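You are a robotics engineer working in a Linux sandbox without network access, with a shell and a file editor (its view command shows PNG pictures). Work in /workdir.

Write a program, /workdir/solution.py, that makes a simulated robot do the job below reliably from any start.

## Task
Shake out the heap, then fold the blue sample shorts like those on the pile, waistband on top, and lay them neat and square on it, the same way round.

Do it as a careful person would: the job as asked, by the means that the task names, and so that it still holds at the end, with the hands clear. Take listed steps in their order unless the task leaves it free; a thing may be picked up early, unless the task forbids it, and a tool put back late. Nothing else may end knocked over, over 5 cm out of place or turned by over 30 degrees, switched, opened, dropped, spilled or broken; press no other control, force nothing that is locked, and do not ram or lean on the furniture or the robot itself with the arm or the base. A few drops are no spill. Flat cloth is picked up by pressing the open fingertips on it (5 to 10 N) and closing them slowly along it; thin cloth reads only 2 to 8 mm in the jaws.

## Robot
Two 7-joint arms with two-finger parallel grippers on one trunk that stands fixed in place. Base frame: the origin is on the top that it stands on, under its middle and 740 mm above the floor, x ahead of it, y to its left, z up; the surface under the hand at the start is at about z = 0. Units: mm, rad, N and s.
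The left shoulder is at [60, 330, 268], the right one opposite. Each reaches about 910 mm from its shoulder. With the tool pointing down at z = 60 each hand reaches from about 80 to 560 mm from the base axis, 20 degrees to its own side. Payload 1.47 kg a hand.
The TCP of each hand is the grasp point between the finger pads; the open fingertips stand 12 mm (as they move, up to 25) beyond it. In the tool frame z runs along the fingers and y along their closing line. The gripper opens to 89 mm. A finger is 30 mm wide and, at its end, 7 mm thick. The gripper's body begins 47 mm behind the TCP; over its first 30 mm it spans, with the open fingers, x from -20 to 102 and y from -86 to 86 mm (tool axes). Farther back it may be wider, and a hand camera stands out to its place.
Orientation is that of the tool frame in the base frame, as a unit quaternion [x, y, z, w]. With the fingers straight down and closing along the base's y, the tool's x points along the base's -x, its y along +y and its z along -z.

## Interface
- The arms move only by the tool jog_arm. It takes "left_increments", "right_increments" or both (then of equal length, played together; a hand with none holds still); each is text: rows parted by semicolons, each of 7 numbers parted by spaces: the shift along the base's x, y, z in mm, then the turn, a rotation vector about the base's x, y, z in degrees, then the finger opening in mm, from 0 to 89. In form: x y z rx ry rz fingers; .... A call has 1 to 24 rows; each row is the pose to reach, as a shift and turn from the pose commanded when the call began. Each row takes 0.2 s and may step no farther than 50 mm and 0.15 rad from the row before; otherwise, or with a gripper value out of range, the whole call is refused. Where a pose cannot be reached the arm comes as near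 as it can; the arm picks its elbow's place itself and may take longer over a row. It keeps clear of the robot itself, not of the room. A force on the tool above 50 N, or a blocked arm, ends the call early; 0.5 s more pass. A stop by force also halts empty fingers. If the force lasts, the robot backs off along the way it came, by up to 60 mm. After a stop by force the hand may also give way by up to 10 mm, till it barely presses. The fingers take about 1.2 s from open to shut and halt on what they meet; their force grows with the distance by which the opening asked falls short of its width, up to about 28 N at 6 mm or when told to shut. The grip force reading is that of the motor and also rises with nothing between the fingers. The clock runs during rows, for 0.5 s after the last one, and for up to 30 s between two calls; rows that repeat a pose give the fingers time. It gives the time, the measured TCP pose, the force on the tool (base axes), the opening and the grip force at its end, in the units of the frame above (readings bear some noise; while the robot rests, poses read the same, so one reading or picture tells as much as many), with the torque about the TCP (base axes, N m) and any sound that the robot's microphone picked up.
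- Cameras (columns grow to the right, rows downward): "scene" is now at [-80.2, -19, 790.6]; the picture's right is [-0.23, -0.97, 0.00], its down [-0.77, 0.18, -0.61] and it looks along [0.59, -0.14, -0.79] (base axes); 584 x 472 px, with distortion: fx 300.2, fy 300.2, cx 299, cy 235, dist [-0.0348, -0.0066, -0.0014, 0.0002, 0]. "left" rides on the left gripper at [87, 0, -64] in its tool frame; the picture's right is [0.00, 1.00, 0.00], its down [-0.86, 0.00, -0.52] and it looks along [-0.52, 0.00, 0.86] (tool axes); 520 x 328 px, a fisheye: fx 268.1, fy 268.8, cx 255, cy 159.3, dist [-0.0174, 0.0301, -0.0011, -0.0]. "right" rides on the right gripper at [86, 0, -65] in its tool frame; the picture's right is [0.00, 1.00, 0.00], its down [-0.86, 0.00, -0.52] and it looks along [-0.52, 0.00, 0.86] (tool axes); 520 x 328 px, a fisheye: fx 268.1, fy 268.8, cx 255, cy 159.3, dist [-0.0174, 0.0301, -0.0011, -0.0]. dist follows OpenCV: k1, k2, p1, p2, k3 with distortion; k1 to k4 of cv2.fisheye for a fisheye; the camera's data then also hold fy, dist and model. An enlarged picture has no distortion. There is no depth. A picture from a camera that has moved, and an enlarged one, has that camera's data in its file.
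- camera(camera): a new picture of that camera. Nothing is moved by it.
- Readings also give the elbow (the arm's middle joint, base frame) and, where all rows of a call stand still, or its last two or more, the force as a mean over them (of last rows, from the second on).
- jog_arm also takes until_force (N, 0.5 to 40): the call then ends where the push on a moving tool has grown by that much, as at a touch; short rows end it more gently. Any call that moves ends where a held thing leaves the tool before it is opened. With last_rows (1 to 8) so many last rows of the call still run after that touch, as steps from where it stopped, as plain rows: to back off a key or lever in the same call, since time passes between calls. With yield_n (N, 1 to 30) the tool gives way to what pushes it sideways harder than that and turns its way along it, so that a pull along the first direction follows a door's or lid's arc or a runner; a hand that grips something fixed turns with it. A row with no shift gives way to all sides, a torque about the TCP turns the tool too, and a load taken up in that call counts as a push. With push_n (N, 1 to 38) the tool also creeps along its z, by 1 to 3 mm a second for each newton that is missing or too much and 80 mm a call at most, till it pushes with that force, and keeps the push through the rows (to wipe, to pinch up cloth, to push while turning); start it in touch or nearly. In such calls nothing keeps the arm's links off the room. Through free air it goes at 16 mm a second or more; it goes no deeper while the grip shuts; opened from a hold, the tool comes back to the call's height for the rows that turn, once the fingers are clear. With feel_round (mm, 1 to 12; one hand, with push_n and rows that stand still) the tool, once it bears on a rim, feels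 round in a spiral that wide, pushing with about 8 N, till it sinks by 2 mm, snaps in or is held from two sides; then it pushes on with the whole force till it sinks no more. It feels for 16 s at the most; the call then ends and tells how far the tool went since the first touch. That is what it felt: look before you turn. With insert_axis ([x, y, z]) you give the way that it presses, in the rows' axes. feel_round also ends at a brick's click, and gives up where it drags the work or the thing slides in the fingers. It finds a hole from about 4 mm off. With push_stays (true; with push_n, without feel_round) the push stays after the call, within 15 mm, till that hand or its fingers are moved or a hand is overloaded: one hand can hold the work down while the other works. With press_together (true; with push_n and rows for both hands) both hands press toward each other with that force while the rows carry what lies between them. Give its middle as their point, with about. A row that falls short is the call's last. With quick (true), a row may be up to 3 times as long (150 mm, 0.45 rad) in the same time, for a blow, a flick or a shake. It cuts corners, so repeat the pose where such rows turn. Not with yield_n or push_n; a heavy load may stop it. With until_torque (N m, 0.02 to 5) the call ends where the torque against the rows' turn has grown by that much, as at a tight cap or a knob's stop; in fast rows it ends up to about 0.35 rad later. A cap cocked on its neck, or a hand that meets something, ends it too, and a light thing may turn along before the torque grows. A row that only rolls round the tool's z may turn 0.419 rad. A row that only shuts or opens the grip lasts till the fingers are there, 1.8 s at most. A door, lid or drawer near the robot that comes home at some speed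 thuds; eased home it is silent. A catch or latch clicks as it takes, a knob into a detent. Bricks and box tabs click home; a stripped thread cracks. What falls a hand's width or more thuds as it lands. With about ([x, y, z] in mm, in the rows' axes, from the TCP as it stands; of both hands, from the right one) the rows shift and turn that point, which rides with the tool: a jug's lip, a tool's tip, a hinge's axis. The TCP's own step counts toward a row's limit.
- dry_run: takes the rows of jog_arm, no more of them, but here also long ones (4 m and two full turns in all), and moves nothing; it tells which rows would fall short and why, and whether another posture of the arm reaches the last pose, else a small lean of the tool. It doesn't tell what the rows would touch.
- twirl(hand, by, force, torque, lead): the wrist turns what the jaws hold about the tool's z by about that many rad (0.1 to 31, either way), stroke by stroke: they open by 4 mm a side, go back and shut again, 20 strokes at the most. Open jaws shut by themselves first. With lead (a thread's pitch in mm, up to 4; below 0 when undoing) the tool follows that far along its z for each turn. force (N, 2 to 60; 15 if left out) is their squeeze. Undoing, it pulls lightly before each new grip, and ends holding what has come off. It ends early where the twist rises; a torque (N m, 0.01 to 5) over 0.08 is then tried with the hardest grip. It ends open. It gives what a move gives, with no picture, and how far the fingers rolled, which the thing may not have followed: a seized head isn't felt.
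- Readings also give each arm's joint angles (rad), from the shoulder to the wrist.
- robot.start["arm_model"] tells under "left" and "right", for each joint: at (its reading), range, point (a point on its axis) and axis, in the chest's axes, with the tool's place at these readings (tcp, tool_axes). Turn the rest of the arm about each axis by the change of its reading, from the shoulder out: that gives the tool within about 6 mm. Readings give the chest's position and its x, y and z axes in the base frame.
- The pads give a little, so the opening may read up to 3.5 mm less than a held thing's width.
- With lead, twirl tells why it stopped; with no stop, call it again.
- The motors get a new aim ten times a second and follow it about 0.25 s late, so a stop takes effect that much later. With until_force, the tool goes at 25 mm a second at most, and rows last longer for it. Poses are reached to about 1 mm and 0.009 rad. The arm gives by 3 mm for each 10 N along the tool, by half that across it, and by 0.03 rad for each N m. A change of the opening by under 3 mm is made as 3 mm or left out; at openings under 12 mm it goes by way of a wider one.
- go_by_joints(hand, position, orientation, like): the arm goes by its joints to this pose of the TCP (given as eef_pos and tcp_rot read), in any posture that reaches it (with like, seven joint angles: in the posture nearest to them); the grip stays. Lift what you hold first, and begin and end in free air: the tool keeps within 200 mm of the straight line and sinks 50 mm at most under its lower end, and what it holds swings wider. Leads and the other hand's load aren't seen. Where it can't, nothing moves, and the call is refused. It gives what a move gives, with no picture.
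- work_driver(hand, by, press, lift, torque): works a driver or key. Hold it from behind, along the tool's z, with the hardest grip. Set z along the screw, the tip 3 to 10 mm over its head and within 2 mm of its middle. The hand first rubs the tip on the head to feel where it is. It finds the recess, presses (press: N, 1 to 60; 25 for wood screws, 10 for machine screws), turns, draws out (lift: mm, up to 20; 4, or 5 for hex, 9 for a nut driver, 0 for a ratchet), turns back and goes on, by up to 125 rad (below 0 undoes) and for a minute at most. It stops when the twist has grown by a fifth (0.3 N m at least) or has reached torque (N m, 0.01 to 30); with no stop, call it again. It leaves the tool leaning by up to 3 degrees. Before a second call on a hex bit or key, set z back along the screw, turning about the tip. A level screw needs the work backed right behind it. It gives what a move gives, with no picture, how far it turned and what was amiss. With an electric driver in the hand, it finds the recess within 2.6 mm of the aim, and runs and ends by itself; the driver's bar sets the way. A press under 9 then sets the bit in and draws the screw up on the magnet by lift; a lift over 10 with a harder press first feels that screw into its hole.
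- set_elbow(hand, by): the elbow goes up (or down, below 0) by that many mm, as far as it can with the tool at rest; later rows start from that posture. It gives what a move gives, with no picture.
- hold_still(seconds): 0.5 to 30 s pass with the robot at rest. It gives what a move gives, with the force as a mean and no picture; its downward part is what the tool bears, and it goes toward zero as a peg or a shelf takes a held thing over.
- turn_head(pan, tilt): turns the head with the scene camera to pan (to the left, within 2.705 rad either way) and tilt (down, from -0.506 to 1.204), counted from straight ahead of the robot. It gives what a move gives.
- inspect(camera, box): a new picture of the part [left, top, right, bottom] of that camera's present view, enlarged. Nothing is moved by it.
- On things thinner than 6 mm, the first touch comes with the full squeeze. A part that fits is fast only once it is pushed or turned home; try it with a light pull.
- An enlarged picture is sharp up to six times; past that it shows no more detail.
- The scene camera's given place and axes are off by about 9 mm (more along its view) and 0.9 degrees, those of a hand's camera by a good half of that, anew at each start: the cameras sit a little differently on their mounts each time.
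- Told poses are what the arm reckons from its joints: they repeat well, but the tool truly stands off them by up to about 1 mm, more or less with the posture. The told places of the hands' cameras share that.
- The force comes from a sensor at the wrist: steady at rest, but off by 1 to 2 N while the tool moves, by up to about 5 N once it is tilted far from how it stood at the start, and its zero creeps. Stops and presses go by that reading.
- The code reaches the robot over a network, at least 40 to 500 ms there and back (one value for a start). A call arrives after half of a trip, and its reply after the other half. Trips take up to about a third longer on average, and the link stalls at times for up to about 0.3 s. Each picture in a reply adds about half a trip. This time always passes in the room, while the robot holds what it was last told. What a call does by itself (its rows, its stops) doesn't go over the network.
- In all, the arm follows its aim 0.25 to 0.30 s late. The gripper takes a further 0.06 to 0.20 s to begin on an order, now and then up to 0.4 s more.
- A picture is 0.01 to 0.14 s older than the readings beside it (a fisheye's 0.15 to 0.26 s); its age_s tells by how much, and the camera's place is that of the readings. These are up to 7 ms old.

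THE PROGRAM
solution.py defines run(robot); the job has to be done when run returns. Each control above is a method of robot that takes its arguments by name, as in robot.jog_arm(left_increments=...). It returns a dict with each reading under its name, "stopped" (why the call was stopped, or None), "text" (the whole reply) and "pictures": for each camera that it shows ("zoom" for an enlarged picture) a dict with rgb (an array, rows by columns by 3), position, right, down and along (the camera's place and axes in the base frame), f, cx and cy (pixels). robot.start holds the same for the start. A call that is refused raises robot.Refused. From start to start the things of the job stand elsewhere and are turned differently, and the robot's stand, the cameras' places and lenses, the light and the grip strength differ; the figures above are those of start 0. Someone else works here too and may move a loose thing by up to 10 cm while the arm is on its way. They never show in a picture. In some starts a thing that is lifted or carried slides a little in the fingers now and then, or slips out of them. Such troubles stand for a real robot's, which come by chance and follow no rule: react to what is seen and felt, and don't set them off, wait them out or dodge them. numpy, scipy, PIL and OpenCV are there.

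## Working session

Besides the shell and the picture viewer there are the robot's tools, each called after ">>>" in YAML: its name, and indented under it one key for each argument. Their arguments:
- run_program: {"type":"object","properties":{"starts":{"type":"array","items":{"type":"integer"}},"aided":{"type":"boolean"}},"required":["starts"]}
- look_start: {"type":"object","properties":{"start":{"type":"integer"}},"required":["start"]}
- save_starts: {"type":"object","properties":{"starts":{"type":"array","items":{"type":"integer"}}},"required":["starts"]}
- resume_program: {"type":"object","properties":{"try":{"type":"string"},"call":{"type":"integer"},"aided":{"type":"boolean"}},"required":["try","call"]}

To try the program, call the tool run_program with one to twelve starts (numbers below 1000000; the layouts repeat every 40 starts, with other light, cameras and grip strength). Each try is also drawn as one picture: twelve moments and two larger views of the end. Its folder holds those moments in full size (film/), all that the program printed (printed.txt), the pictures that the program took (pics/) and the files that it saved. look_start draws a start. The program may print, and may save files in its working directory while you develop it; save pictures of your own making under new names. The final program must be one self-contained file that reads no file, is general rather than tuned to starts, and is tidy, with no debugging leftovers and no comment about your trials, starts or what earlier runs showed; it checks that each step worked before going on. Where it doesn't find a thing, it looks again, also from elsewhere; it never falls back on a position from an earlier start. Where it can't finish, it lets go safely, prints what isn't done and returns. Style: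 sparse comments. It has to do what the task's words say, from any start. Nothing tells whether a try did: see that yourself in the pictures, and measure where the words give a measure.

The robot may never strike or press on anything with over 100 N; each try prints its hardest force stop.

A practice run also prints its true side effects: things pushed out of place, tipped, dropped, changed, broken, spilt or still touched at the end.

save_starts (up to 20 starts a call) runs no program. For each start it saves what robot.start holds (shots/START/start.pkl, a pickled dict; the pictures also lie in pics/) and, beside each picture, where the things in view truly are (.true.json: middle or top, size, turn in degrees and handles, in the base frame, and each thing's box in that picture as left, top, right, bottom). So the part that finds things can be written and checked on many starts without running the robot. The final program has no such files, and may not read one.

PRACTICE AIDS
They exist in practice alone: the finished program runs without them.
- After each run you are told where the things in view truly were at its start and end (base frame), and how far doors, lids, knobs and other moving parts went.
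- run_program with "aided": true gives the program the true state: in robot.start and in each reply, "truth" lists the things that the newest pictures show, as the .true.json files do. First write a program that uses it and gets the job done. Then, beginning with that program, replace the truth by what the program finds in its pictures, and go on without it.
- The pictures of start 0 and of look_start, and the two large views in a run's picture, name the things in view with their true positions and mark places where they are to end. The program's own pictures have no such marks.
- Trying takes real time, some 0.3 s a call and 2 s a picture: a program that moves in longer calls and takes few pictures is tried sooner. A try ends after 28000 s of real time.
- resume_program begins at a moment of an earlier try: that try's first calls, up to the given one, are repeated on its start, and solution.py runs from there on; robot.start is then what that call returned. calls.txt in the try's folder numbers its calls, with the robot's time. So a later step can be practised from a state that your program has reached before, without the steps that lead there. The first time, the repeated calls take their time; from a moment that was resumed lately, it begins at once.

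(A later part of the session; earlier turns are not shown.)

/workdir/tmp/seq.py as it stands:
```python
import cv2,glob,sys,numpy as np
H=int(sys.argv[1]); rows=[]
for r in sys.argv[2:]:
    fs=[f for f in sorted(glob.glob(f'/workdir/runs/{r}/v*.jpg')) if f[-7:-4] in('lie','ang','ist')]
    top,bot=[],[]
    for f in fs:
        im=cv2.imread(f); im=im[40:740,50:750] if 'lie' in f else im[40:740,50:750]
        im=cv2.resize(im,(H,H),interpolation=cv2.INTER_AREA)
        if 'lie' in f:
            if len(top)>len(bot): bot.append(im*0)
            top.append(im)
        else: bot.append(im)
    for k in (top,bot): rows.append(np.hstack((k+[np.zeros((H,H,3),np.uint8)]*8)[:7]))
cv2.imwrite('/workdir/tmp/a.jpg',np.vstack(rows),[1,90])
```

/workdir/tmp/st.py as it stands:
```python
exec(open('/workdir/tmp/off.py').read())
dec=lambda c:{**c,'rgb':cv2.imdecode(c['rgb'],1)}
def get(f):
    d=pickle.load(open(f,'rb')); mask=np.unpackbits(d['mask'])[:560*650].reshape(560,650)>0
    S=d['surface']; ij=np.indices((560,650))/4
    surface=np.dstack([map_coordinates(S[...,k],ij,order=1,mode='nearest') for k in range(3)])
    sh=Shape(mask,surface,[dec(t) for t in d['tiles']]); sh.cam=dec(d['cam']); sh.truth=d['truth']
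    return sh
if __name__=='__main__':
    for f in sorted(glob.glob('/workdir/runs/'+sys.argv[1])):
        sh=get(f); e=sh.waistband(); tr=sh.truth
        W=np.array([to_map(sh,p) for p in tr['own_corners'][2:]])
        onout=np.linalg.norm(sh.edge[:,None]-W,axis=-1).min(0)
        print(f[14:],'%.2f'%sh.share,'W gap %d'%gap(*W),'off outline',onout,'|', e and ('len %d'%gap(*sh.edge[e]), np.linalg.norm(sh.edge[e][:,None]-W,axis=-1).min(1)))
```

```bash
cd /workdir && for s in 22 35 0; do echo "=== $s"; grep -n -B14 "RETRY the hands" runs/032_start$s/log.txt | grep -v truth | cut -c1-260; done
```

```text
=== 22
166-twists [147, 111]
167-l t199.4 [538. -98.  70.] err [ 0. -0. -0.] face 171 [-0. -0.] F [ 0. -0.  0.] w 44.0 g 0.1 q 0.2 1.0 0.9 1.4 -0.8 1.1 -2.2 el-510 1000s
168-r t199.4 [226. -48.  70.] err [-1.  1.  0.] face 171 [-0.  0.] F [0. 0. 0.] w 64.8 g 0.1 q 0.7 -0.2 0.4 2.7 0.1 0.6 -2.0 el-244 1000s
169-l t200.6 [538. -98.  30.] err [-1. -1.  0.] face 171 [0. 0.] F [0. 0. 0.] w 44.0 g 0.1 q 0.2 1.0 0.8 1.4 -0.8 1.1 -2.2 el-516 1004s
170-r t200.6 [226. -48.  30.] err [ 0. -1.  0.] face 170 [-0.  0.] F [-1. -3.  2.] w 65.6 g 0.1 q 0.6 -0.0 0.4 2.8 0.0 0.4 -2.0 el-280 1004s
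171-l t211.1 [538. -99.  30.] err [ 1. -2. -2.] face 171 [ 0. -0.] F [ 0. -1.  8.] w 4.3 g 27.7 q 0.2 1.0 0.8 1.4 -0.8 1.1 -2.2 el-516 1092s
172-r t211.1 [226. -49.  30.] err [ 2.  3. -2.] face 171 [0. 0.] F [ 1. -0.  7.] w 4.1 g 8.1 q 0.6 -0.0 0.4 2.8 0.0 0.4 -2.0 el-285 1092s
173-r t217.7 [228. -46.  28.] err [ 0.  0. -0.] face 170 [0. 0.] F [1. 1. 7.] w 4.1 g 5.8 q 0.6 -0.0 0.4 2.8 0.0 0.4 -1.9 el-285 1142s
174-widths waist 4.3 legs 4.1
175-l t219.4 [ 539. -101.  200.] err [-1.  2. -6.] face 171 [0. 0.] F [ 0. -0. -1.] w 4.3 g 27.8 q 0.2 0.8 0.9 1.2 -0.6 1.4 -2.3 el-483 1154s
176-r t219.4 [228. -46. 200.] err [-2. -3. -4.] face 170 [0. 0.] F [1. 0. 0.] w 2.7 g 3.4 q 0.7 -0.5 0.3 2.6 0.2 1.0 -2.1 el-180 1154s
177-l t222.5 [414.  95. 380.] err [ 79. -80. -80.] face -104 [-5.  1.] F [ 0. -0.  3.] w 4.3 g 27.9 q -0.1 0.4 0.9 1.5 -0.2 1.5 -1.0 el-399 1173s
178-r t222.5 [ 609. -154.  380.] err [-193.   66.  -87.] face 179 [ 8. -3.] F [-1. -1. -2.] w 2.7 g 3.2 q 0.6 -0.2 0.1 2.1 -0.1 1.2 -2.4 el-242 1173s
179-    ['stopped in row 13 (left hand): the force on the tool passed its limit at 70 N (the readings are from after the stop) (hand on the other arm); the commanded pose is now the measured one']
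180:RETRY the hands did not get where they should
--
202-STEP open_out after call 125 t 247.8
206-length 421
207-take one 0.43 left
208-arrange 18 Non [ 355. -110.    0.] 0.0
209-l t251.8 [504. 336.  70.] err [-0.  0.  0.] face 73 [-0.  0.] F [ 0. -0.  0.] w 43.2 g 0.1 q -0.7 0.2 0.7 2.3 -0.3 0.7 1.4 el-362 1314s
210-l t252.9 [504. 336.  30.] err [-0. -1. -0.] face 73 [-0. -0.] F [-0. -0.  0.] w 43.5 g 0.1 q -0.7 0.3 0.6 2.3 -0.4 0.6 1.5 el-389 1318s
211-l t261.8 [504. 335.  30.] err [ 2.  1. -2.] face 73 [0. 0.] F [-1.  0.  7.] w 3.2 g 7.3 q -0.6 0.4 0.6 2.3 -0.4 0.6 1.5 el-391 1367s
212-l t268.2 [506. 336.  27.] err [ 0.  0. -0.] face 73 [0. 0.] F [-2.  1.  9.] w 3.2 g 6.5 q -0.6 0.4 0.6 2.3 -0.4 0.5 1.5 el-391 1405s
213-l t269.7 [506. 336. 200.] err [-3. -1. -4.] face 73 [ 0. -0.] F [ 0.  0. -1.] w 2.7 g 6.7 q -0.7 -0.1 0.7 2.2 0.1 1.0 1.2 el-297 1413s
214-l t272.2 [ 355. -110.  600.] err [ 16.  47. -41.] face 65 [ 15. -22.] F [-1.  0. -2.] w 2.7 g 6.4 q -0.6 -0.3 1.1 1.3 0.5 1.5 1.7 el-222 1430s
215-    ['left hand out of reach, approached as far as the arm can: row 8 (row 8: the arm would meet the other arm; short by 65.0 mm and 0.052 rad)']
216:RETRY the hands did not get where they should
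=== 35
216-twists [149, 109]
217-l t231.4 [543. -59.  70.] err [ 0.  0. -1.] face 172 [-0.  0.] F [ 0.  1. -0.] w 43.5 g 0.1 q 0.9 0.7 -0.3 1.5 0.2 0.9 -2.7 el-415 1296s
218-r t231.4 [222. -13.  74.] err [-0.  1.  1.] face 172 [-0.  0.] F [-0.  0. -0.] w 64.8 g 0.0 q 1.0 -0.1 0.1 2.6 0.0 0.6 -1.9 el-270 1296s
219-l t232.7 [543. -59.  30.] err [-0. -0.  0.] face 172 [0. 0.] F [0. 0. 0.] w 43.5 g 0.1 q 0.9 0.8 -0.2 1.6 0.2 0.9 -2.7 el-424 1302s
220-r t232.7 [222. -13.  34.] err [ 0. -2.  0.] face 172 [-0.  0.] F [-1. -2.  1.] w 65.6 g 0.0 q 1.0 0.0 0.1 2.7 -0.0 0.4 -1.9 el-290 1302s
221-l t249.1 [543. -59.  30.] err [ 2. -1. -3.] face 172 [-0. -0.] F [-1.  1.  7.] w 7.7 g 14.5 q 0.8 0.8 -0.2 1.5 0.2 0.8 -2.7 el-428 1421s
222-r t249.1 [222. -14.  34.] err [ 1.  3. -6.] face 172 [0. 0.] F [ 0. -0.  7.] w 3.6 g 27.3 q 1.0 0.1 0.1 2.7 -0.0 0.4 -1.9 el-293 1421s
223-l t250.9 [545. -60.  28.] err [ 0. -0. -0.] face 172 [ 0. -0.] F [-1.  1.  8.] w 4.8 g 27.6 q 0.8 0.8 -0.2 1.5 0.2 0.8 -2.7 el-427 1434s
224-widths waist 4.8 legs 3.6
225-l t252.4 [545. -60. 200.] err [-3.  1. -6.] face 172 [-0.  0.] F [-0.  0. -1.] w 4.8 g 28.2 q 0.9 0.6 -0.3 1.4 0.1 1.2 -2.7 el-399 1445s
226-r t252.4 [223. -12. 200.] err [-1. -2. -4.] face 172 [0. 0.] F [ 0.  0. -1.] w 3.2 g 27.8 q 1.0 -0.4 0.1 2.5 0.0 1.0 -1.9 el-225 1445s
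227-l t255.5 [414. 125. 380.] err [ 74. -72. -78.] face -99 [-6.  1.] F [ 2.  1. -2.] w 4.8 g 28.1 q 0.9 0.2 -0.4 1.6 0.1 1.5 -1.2 el-340 1462s
228-r t255.5 [ 613. -130.  380.] err [-189.   67.  -82.] face -180 [ 8. -1.] F [-1.  0. -2.] w 3.2 g 27.7 q 0.8 -0.2 -0.1 2.1 -0.1 1.2 -2.4 el-265 1462s
229-    ['stopped in row 13 (left hand): the force on the tool passed its limit at 59 N (the readings are from after the stop) (hand on the other arm); the commanded pose is now the measured one']
230:RETRY the hands did not get where they should
=== 0
217-half misfit 7.4 astray 30 fold 222 width 1 224 slant 2.3
218-half fit 7.4 top 33 [[388, 231, 24], [385, 226, 11], [17, 98, 15], [21, 147, 15]]
219-twists [100, 159]
220-l t236.9 [ 516. -176.   70.] err [-4. -4.  3.] face -152 [ 1. -3.] F [-12.  14.   8.] w 58.1 g 0.1 q 0.7 0.9 0.3 1.2 -0.2 1.0 -1.7 el-622 1326s
221-r t236.9 [ 367. -270.   70.] err [ 1. -5. -3.] face -151 [-9.  1.] F [ 13. -14.  -8.] w 58.1 g 0.0 q 0.0 -0.1 0.1 2.7 0.1 0.7 2.7 el-158 1326s
222-l t238.8 [ 516. -176.   30.] err [ 5.  3. -3.] face -144 [-1.  2.] F [-0. -1.  2.] w 58.1 g 0.5 q 0.7 1.0 0.2 1.0 -0.2 1.1 -1.6 el-613 1336s
223-r t238.8 [ 367. -270.   30.] err [-1.  5.  3.] face -145 [ 3. -2.] F [-0. -0.  1.] w 58.1 g 0.1 q 0.0 -0.1 0.2 2.8 -0.1 0.4 2.8 el-164 1336s
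224-l t244.9 [ 521. -173.   27.] err [ 2. -1.  2.] face -143 [-0.  2.] F [ 0. -1.  7.] w 9.0 g 25.9 q 0.7 1.0 0.2 1.0 -0.2 1.1 -1.6 el-613 1390s
225-r t244.9 [ 365. -265.   33.] err [ 2.  1. -2.] face -145 [ 3. -2.] F [1. 0. 6.] w 6.6 g 20.2 q 0.0 -0.1 0.2 2.8 -0.1 0.3 2.8 el-166 1390s
226-l t247.8 [ 523. -174.  320.] err [  6.  11. -17.] face -139 [ 7. -8.] F [19. -3. -9.] w 3.9 g 27.8 q 0.6 0.6 0.3 1.0 -0.2 1.3 -1.5 el-620 1413s
227-r t247.8 [ 367. -264.  320.] err [-5.  2.  2.] face -143 [-21.  -8.] F [-18.   4.   7.] w 6.2 g 19.1 q 0.0 -0.3 0.2 2.0 -0.0 1.8 2.7 el-130 1413s
228-l t249.1 [227. 174. 337.] err [ 278. -282.  -36.] face -126 [ 7. -6.] F [ 29.  14. -18.] w 3.9 g 27.7 q 0.6 0.4 0.3 1.4 -0.1 1.2 -1.4 el-623 1424s
229-r t249.1 [356.  86. 339.] err [   4. -320.  -13.] face -132 [-23.  -8.] F [-29. -14.  16.] w 6.2 g 19.5 q 0.0 -0.2 0.2 1.9 0.0 1.8 2.6 el-143 1424s
230-    ['right hand out of reach, approached as far as the arm can: row 3 (row 3: the arm would meet the other arm; short by 9.0 mm and 0.052 rad)']
231:RETRY the hands did not get where they should
```

```bash
cd /workdir && python3 tmp/seq.py 230 032_start2 032_start3 032_start5 032_start9 && cp tmp/a.jpg tmp/a1.jpg && python3 tmp/seq.py 230 032_start12 032_start14 032_start29 032_start33 && cp tmp/a.jpg tmp/a2.jpg
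```

```text
(no output)
```

View /workdir/tmp/a1.jpg

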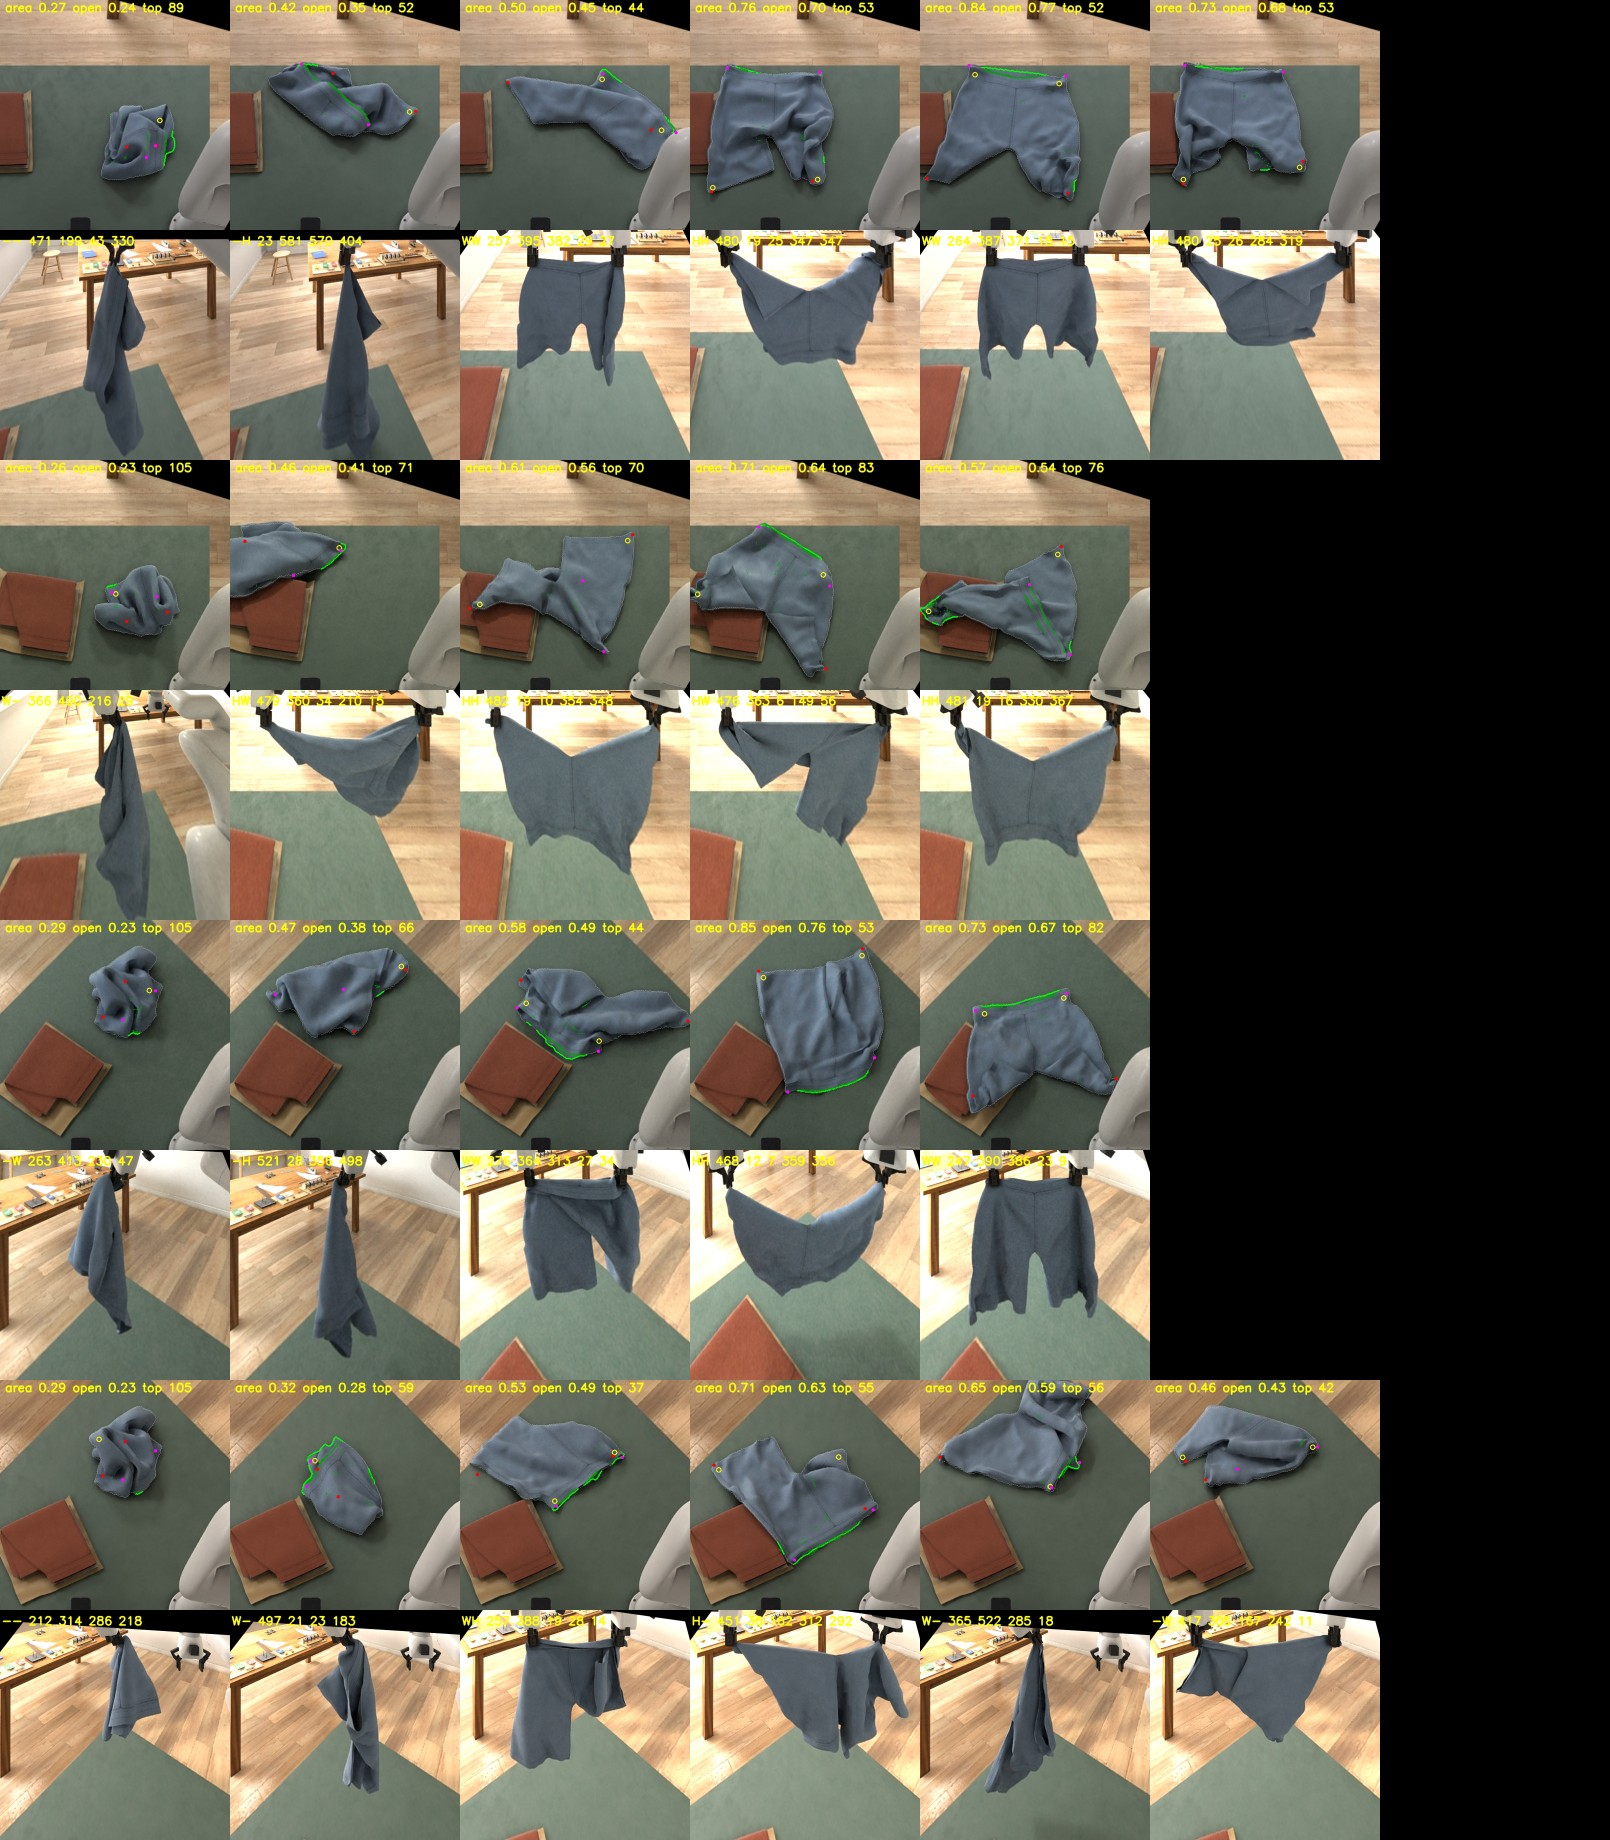

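View /workdir/tmp/a2.jpg

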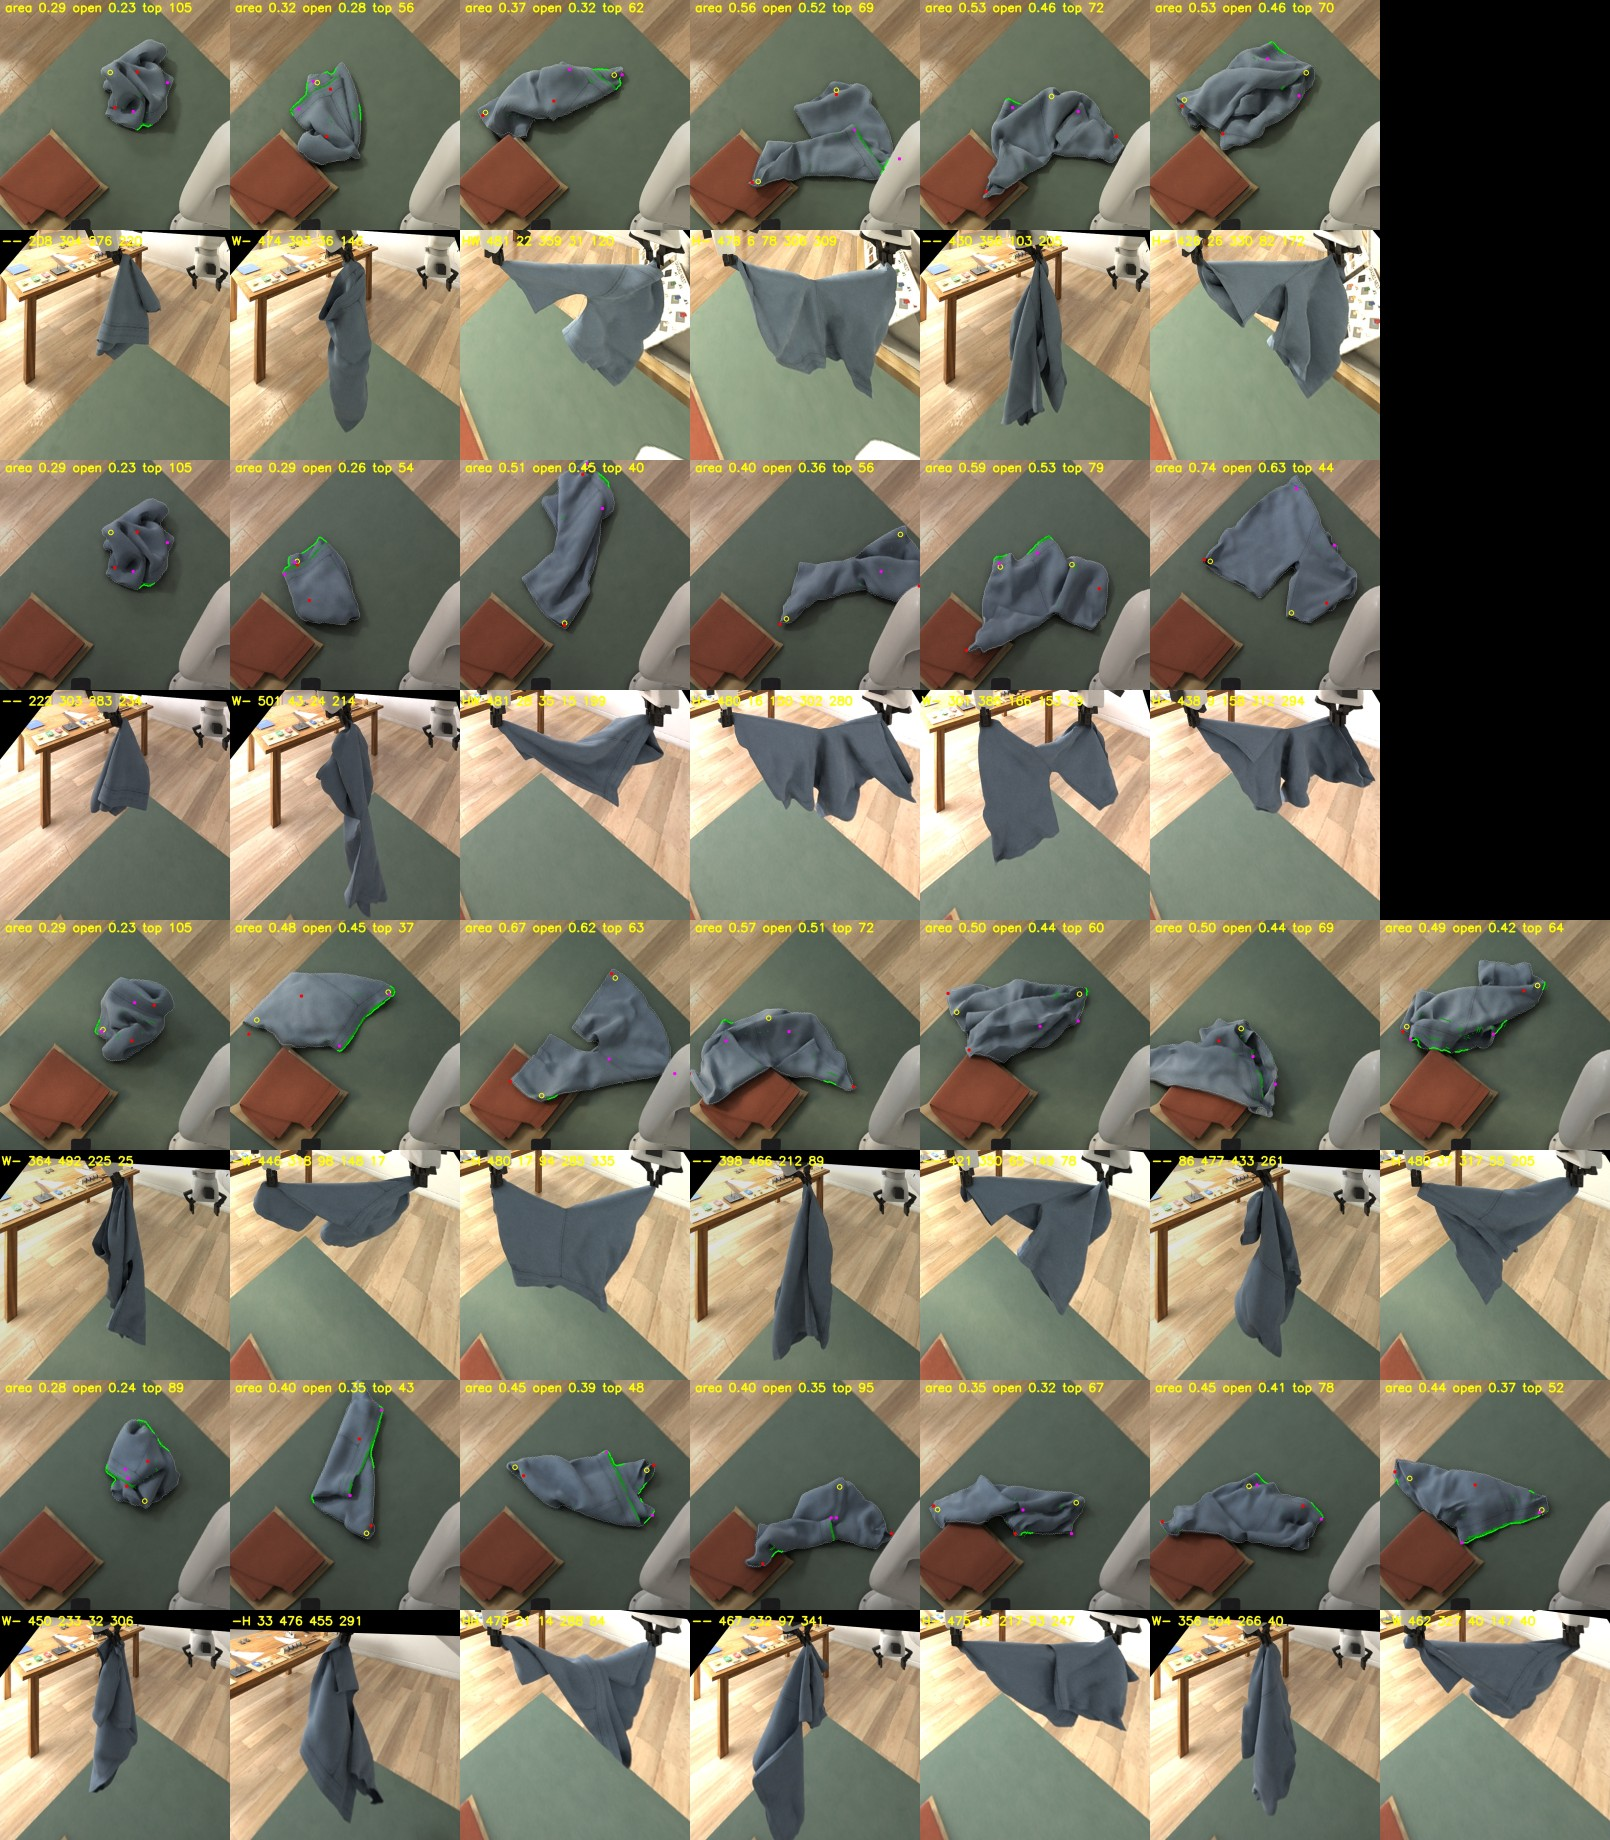

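```bash
cd /workdir && which gcc cc g++ clang tcc rustc go 2>/dev/null; python3 -c "import numba" 2>&1; grep -h "^table" runs/03[02]_start*/log.txt | sort -u | cut -c1-150 | head -30; ls shots | wc -l; cat tmp/pol.py | head -30; python3 - <<'E'
import json,glob
f=sorted(glob.glob('/workdir/shots/0/**/*.true.json',recursive=True)); print(f)
print(open([x for x in f if 'scene' in x][0]).read()[:2500])
E
```

```text
Traceback (most recent call last):
  File "<string>", line 1, in <module>
    import numba
ModuleNotFoundError: No module named 'numba'
table [ 558. -386.    0.] 90.0 758.0 pile [304. 151.   0.] 80.97023576224774 2.255974647902437
table [ 558. -386.    0.] 90.0 758.0 pile [304. 151.   0.] 80.97513189759187 2.236928837793376
table [ 558. -386.    0.] 90.0 758.0 pile [308. 214.   0.] 74.78131423688879 2.4527421209752673
table [ 560. -386.    0.] 90.0 759.9999999999999 pile [310. 158.   0.] 91.9591826396103 2.2449266971010293
table [ 560. -386.    0.] 90.0 759.9999999999999 pile [311. 158.   0.] 92.02725387319632 2.2263397430096687
table [ 560. -388.    0.] 90.0 760.0 pile [314. 147.   0.] 103.25416339337153 1.8195261331876733
table [ 560. -388.    0.] 90.0 760.0 pile [315. 147.   0.] 103.13830743434679 1.817006527234272
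table [ 560. -390.    0.] 90.0 759.9999999999999 pile [303. 276.   0.] 73.43476399569023 2.4598516097227967
table [ 560. -390.    0.] 90.0 760.0 pile [372. 298.   0.] 90.97488984875156 2.4641673556435806
table [ 562. -388.    0.] 90.0 761.9999999999999 pile [320. 198.   0.] 66.16269355453318 2.4829868826421286
table [ 777. -123.    0.] 135.0 790.5453813665604 pile [213.  80.   0.] 141.4625920310246 1.4500676364903142
table [ 807. -157.    0.] 135.0 789.1311678041872 pile [213. 166.   0.] 134.09071126972827 1.4574773937549188
table [ 807. -157.    0.] 135.0 791.9595949289335 pile [176. 139.   0.] 142.97056473575165 1.522696409927992
table [ 809. -153.    0.] 135.0 801.8590898655451 pile [194. 117.   0.] 133.40883795638382 1.9332103236432117
table [ 809. -159.    0.] 135.0 789.1311678041874 pile [205. 127.   0.] 135.31813680283597 1.5191342093383278
table [ 810. -152.    0.] 135.0 800.444876303172 pile [194. 117.   0.] 133.20645551686852 1.8534872557525743
table [ 810. -158.    0.] 135.0 790.5453813665604 pile [183. 159.   0.] 139.02352837315757 1.5217887740577254
table [ 810. -158.    0.] 135.0 790.5453813665604 pile [213. 156.   0.] 157.83099509886443 1.5499215425667123
table [ 811. -159.    0.] 135.0 790.5453813665604 pile [237. 113.   0.] 151.94233014787144 1.3337841407806321
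table [ 812. -158.    0.] 135.0 790.5453813665604 pile [237. 113.   0.] 152.0383636728149 1.4093775982353947
table [ 843. -117.    0.] 135.0 799.0306627407988 pile [231. 146.   0.] 149.14756469263543 1.764567406810549
table [ 845. -123.    0.] 135.0 789.1311678041873 pile [287.  96.   0.] 144.67352349903248 1.496301825794729
table [ 845. -123.    0.] 135.0 789.1311678041873 pile [287.  97.   0.] 144.607193423988 1.5124065563088225
table [ 845. -123.    0.] 135.0 789.1311678041874 pile [253. 117.   0.] 114.79259752805304 1.6585063522024972
40
exec(open('/workdir/tmp/st.py').read().split("if __name__")[0])
import builtins
def jobof(folder):
    class R: start=None
    j=Job(R); d=pickle.load(open(folder+'/job.pkl','rb'))
    class E:
        tint=d['tint']; told=d['told']; whole=staticmethod(lambda:d['cam'])
    j.eye=E; globals()['save_job']=lambda j:None; j.survey(); return j
if  __name__=='__main__':
  for folder in sorted(glob.glob('/workdir/runs/'+sys.argv[1])):
    _l=log; log=lambda *a:None; j=jobof(folder); log=_l; out=[]
    for f in sorted(glob.glob(folder+'/v*_lie.pkl')):
        sh=get(f); C=np.array([to_map(sh,p) for p in sh.truth['own_corners']])
        log=lambda *a:None; pair,spots=j.choose_hold(sh); log=_l
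        d=np.linalg.norm(spots[:,None]-C,axis=-1)
        out.append('%s %.2f %s len %d'%(f[-11:-8],sh.share,' '.join('HHWW'[k.argmin()]+'%d'%k.min() for k in d),gap(*sh.edge[pair])))
    print(folder[-8:],' | '.join(out))
['/workdir/shots/0/pics/000_left.true.json', '/workdir/shots/0/pics/000_right.true.json', '/workdir/shots/0/pics/000_scene.true.json']
{"time_s": 0.0, "things": [{"name": "blue sample shorts", "centre": [486.0, -188.0, 32.0], "corners": [[540.0, -95.0, 9.0], [365.0, -119.0, 14.0], [476.0, -296.0, 73.0], [583.0, -251.0, 6.0]], "top_z": 105.0, "own_corners": [[429.0, -188.0, 1.0], [538.0, -258.0, 2.0], [548.0, -199.0, 2.0], [459.0, -96.0, 1.0]], "lies_open": 0.23, "neck": [565.0, -115.0, 4.0], "box": [275, 206, 342, 272]}, {"name": "folded shorts", "centre": [239.0, 113.0, 30.0], "size": [259.0, 230.0, 16.0], "yaw": 153.0, "tilt": 0, "foot_top_z": [22.0, 38.0], "box": [162, 277, 275, 381]}, {"name": "folded shorts", "centre": [242.0, 105.0, 14.0], "size": [259.0, 230.0, 16.0], "yaw": 151.0, "tilt": 0, "foot_top_z": [6.0, 22.0], "box": [208, 277, 279, 381]}, {"name": "sample board", "centre": [241.0, 107.0, 3.0], "size": [280.0, 260.0, 6.0], "yaw": 152.0, "tilt": 0, "foot_top_z": [0.0, 6.0], "box": [152, 274, 285, 398]}, {"name": "graded nest leaflet", "centre": [541.0, -827.0, 120.0], "size": [380.0, 178.0, 239.0], "yaw": 135.0, "tilt": 0, "foot_top_z": [0.0, 239.0], "box": [445, 162, 514, 186]}]}
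```

```bash
cd /workdir && ls runs/032_start5/ && python3 tmp/mo.py 4 380 runs/032_start5/v1[1-4]_open.jpg runs/032_start0/v*_open.jpg runs/032_start35/v*_open.jpg | tail -1; cat tmp/mo.py
```

```text
calls.txt
film
film.png
job.pkl
log.txt
pics
printed.txt
solution.py
v01_lie.jpg
v01_lie.pkl
v02_hang.jpg
v03_lie.jpg
v03_lie.pkl
v04_hang.jpg
v05_lie.jpg
v05_lie.pkl
v06_hang.jpg
v07_open.jpg
v07_open.pkl
v08_lie.jpg
v08_lie.pkl
v09_hang.jpg
v10_lie.jpg
v10_lie.pkl
v11_hang.jpg
v12_open.jpg
v12_open.pkl
v13_open.jpg
v13_open.pkl
v14_open.jpg
v14_open.pkl
v15_open.jpg
v15_open.pkl
import sys, cv2, numpy as np
# usage: mo.py cols height files...
c=int(sys.argv[1]); H=int(sys.argv[2]); ims=[]
for f in sys.argv[3:]:
    im=cv2.imread(f); im=cv2.resize(im,(int(im.shape[1]*H/im.shape[0]),H),interpolation=cv2.INTER_CUBIC if H>im.shape[0] else cv2.INTER_AREA)
    cv2.putText(im,f.split('/')[-1][:-4],(3,16),0,0.55,(0,255,255),1); ims.append(im)
rows=[np.hstack(ims[i:i+c]) for i in range(0,len(ims),c)]
W=max(r.shape[1] for r in rows)
cv2.imwrite('/workdir/tmp/a.jpg',np.vstack([np.pad(r,((0,0),(0,W-r.shape[1]),(0,0))) for r in rows]),[1,90])
```

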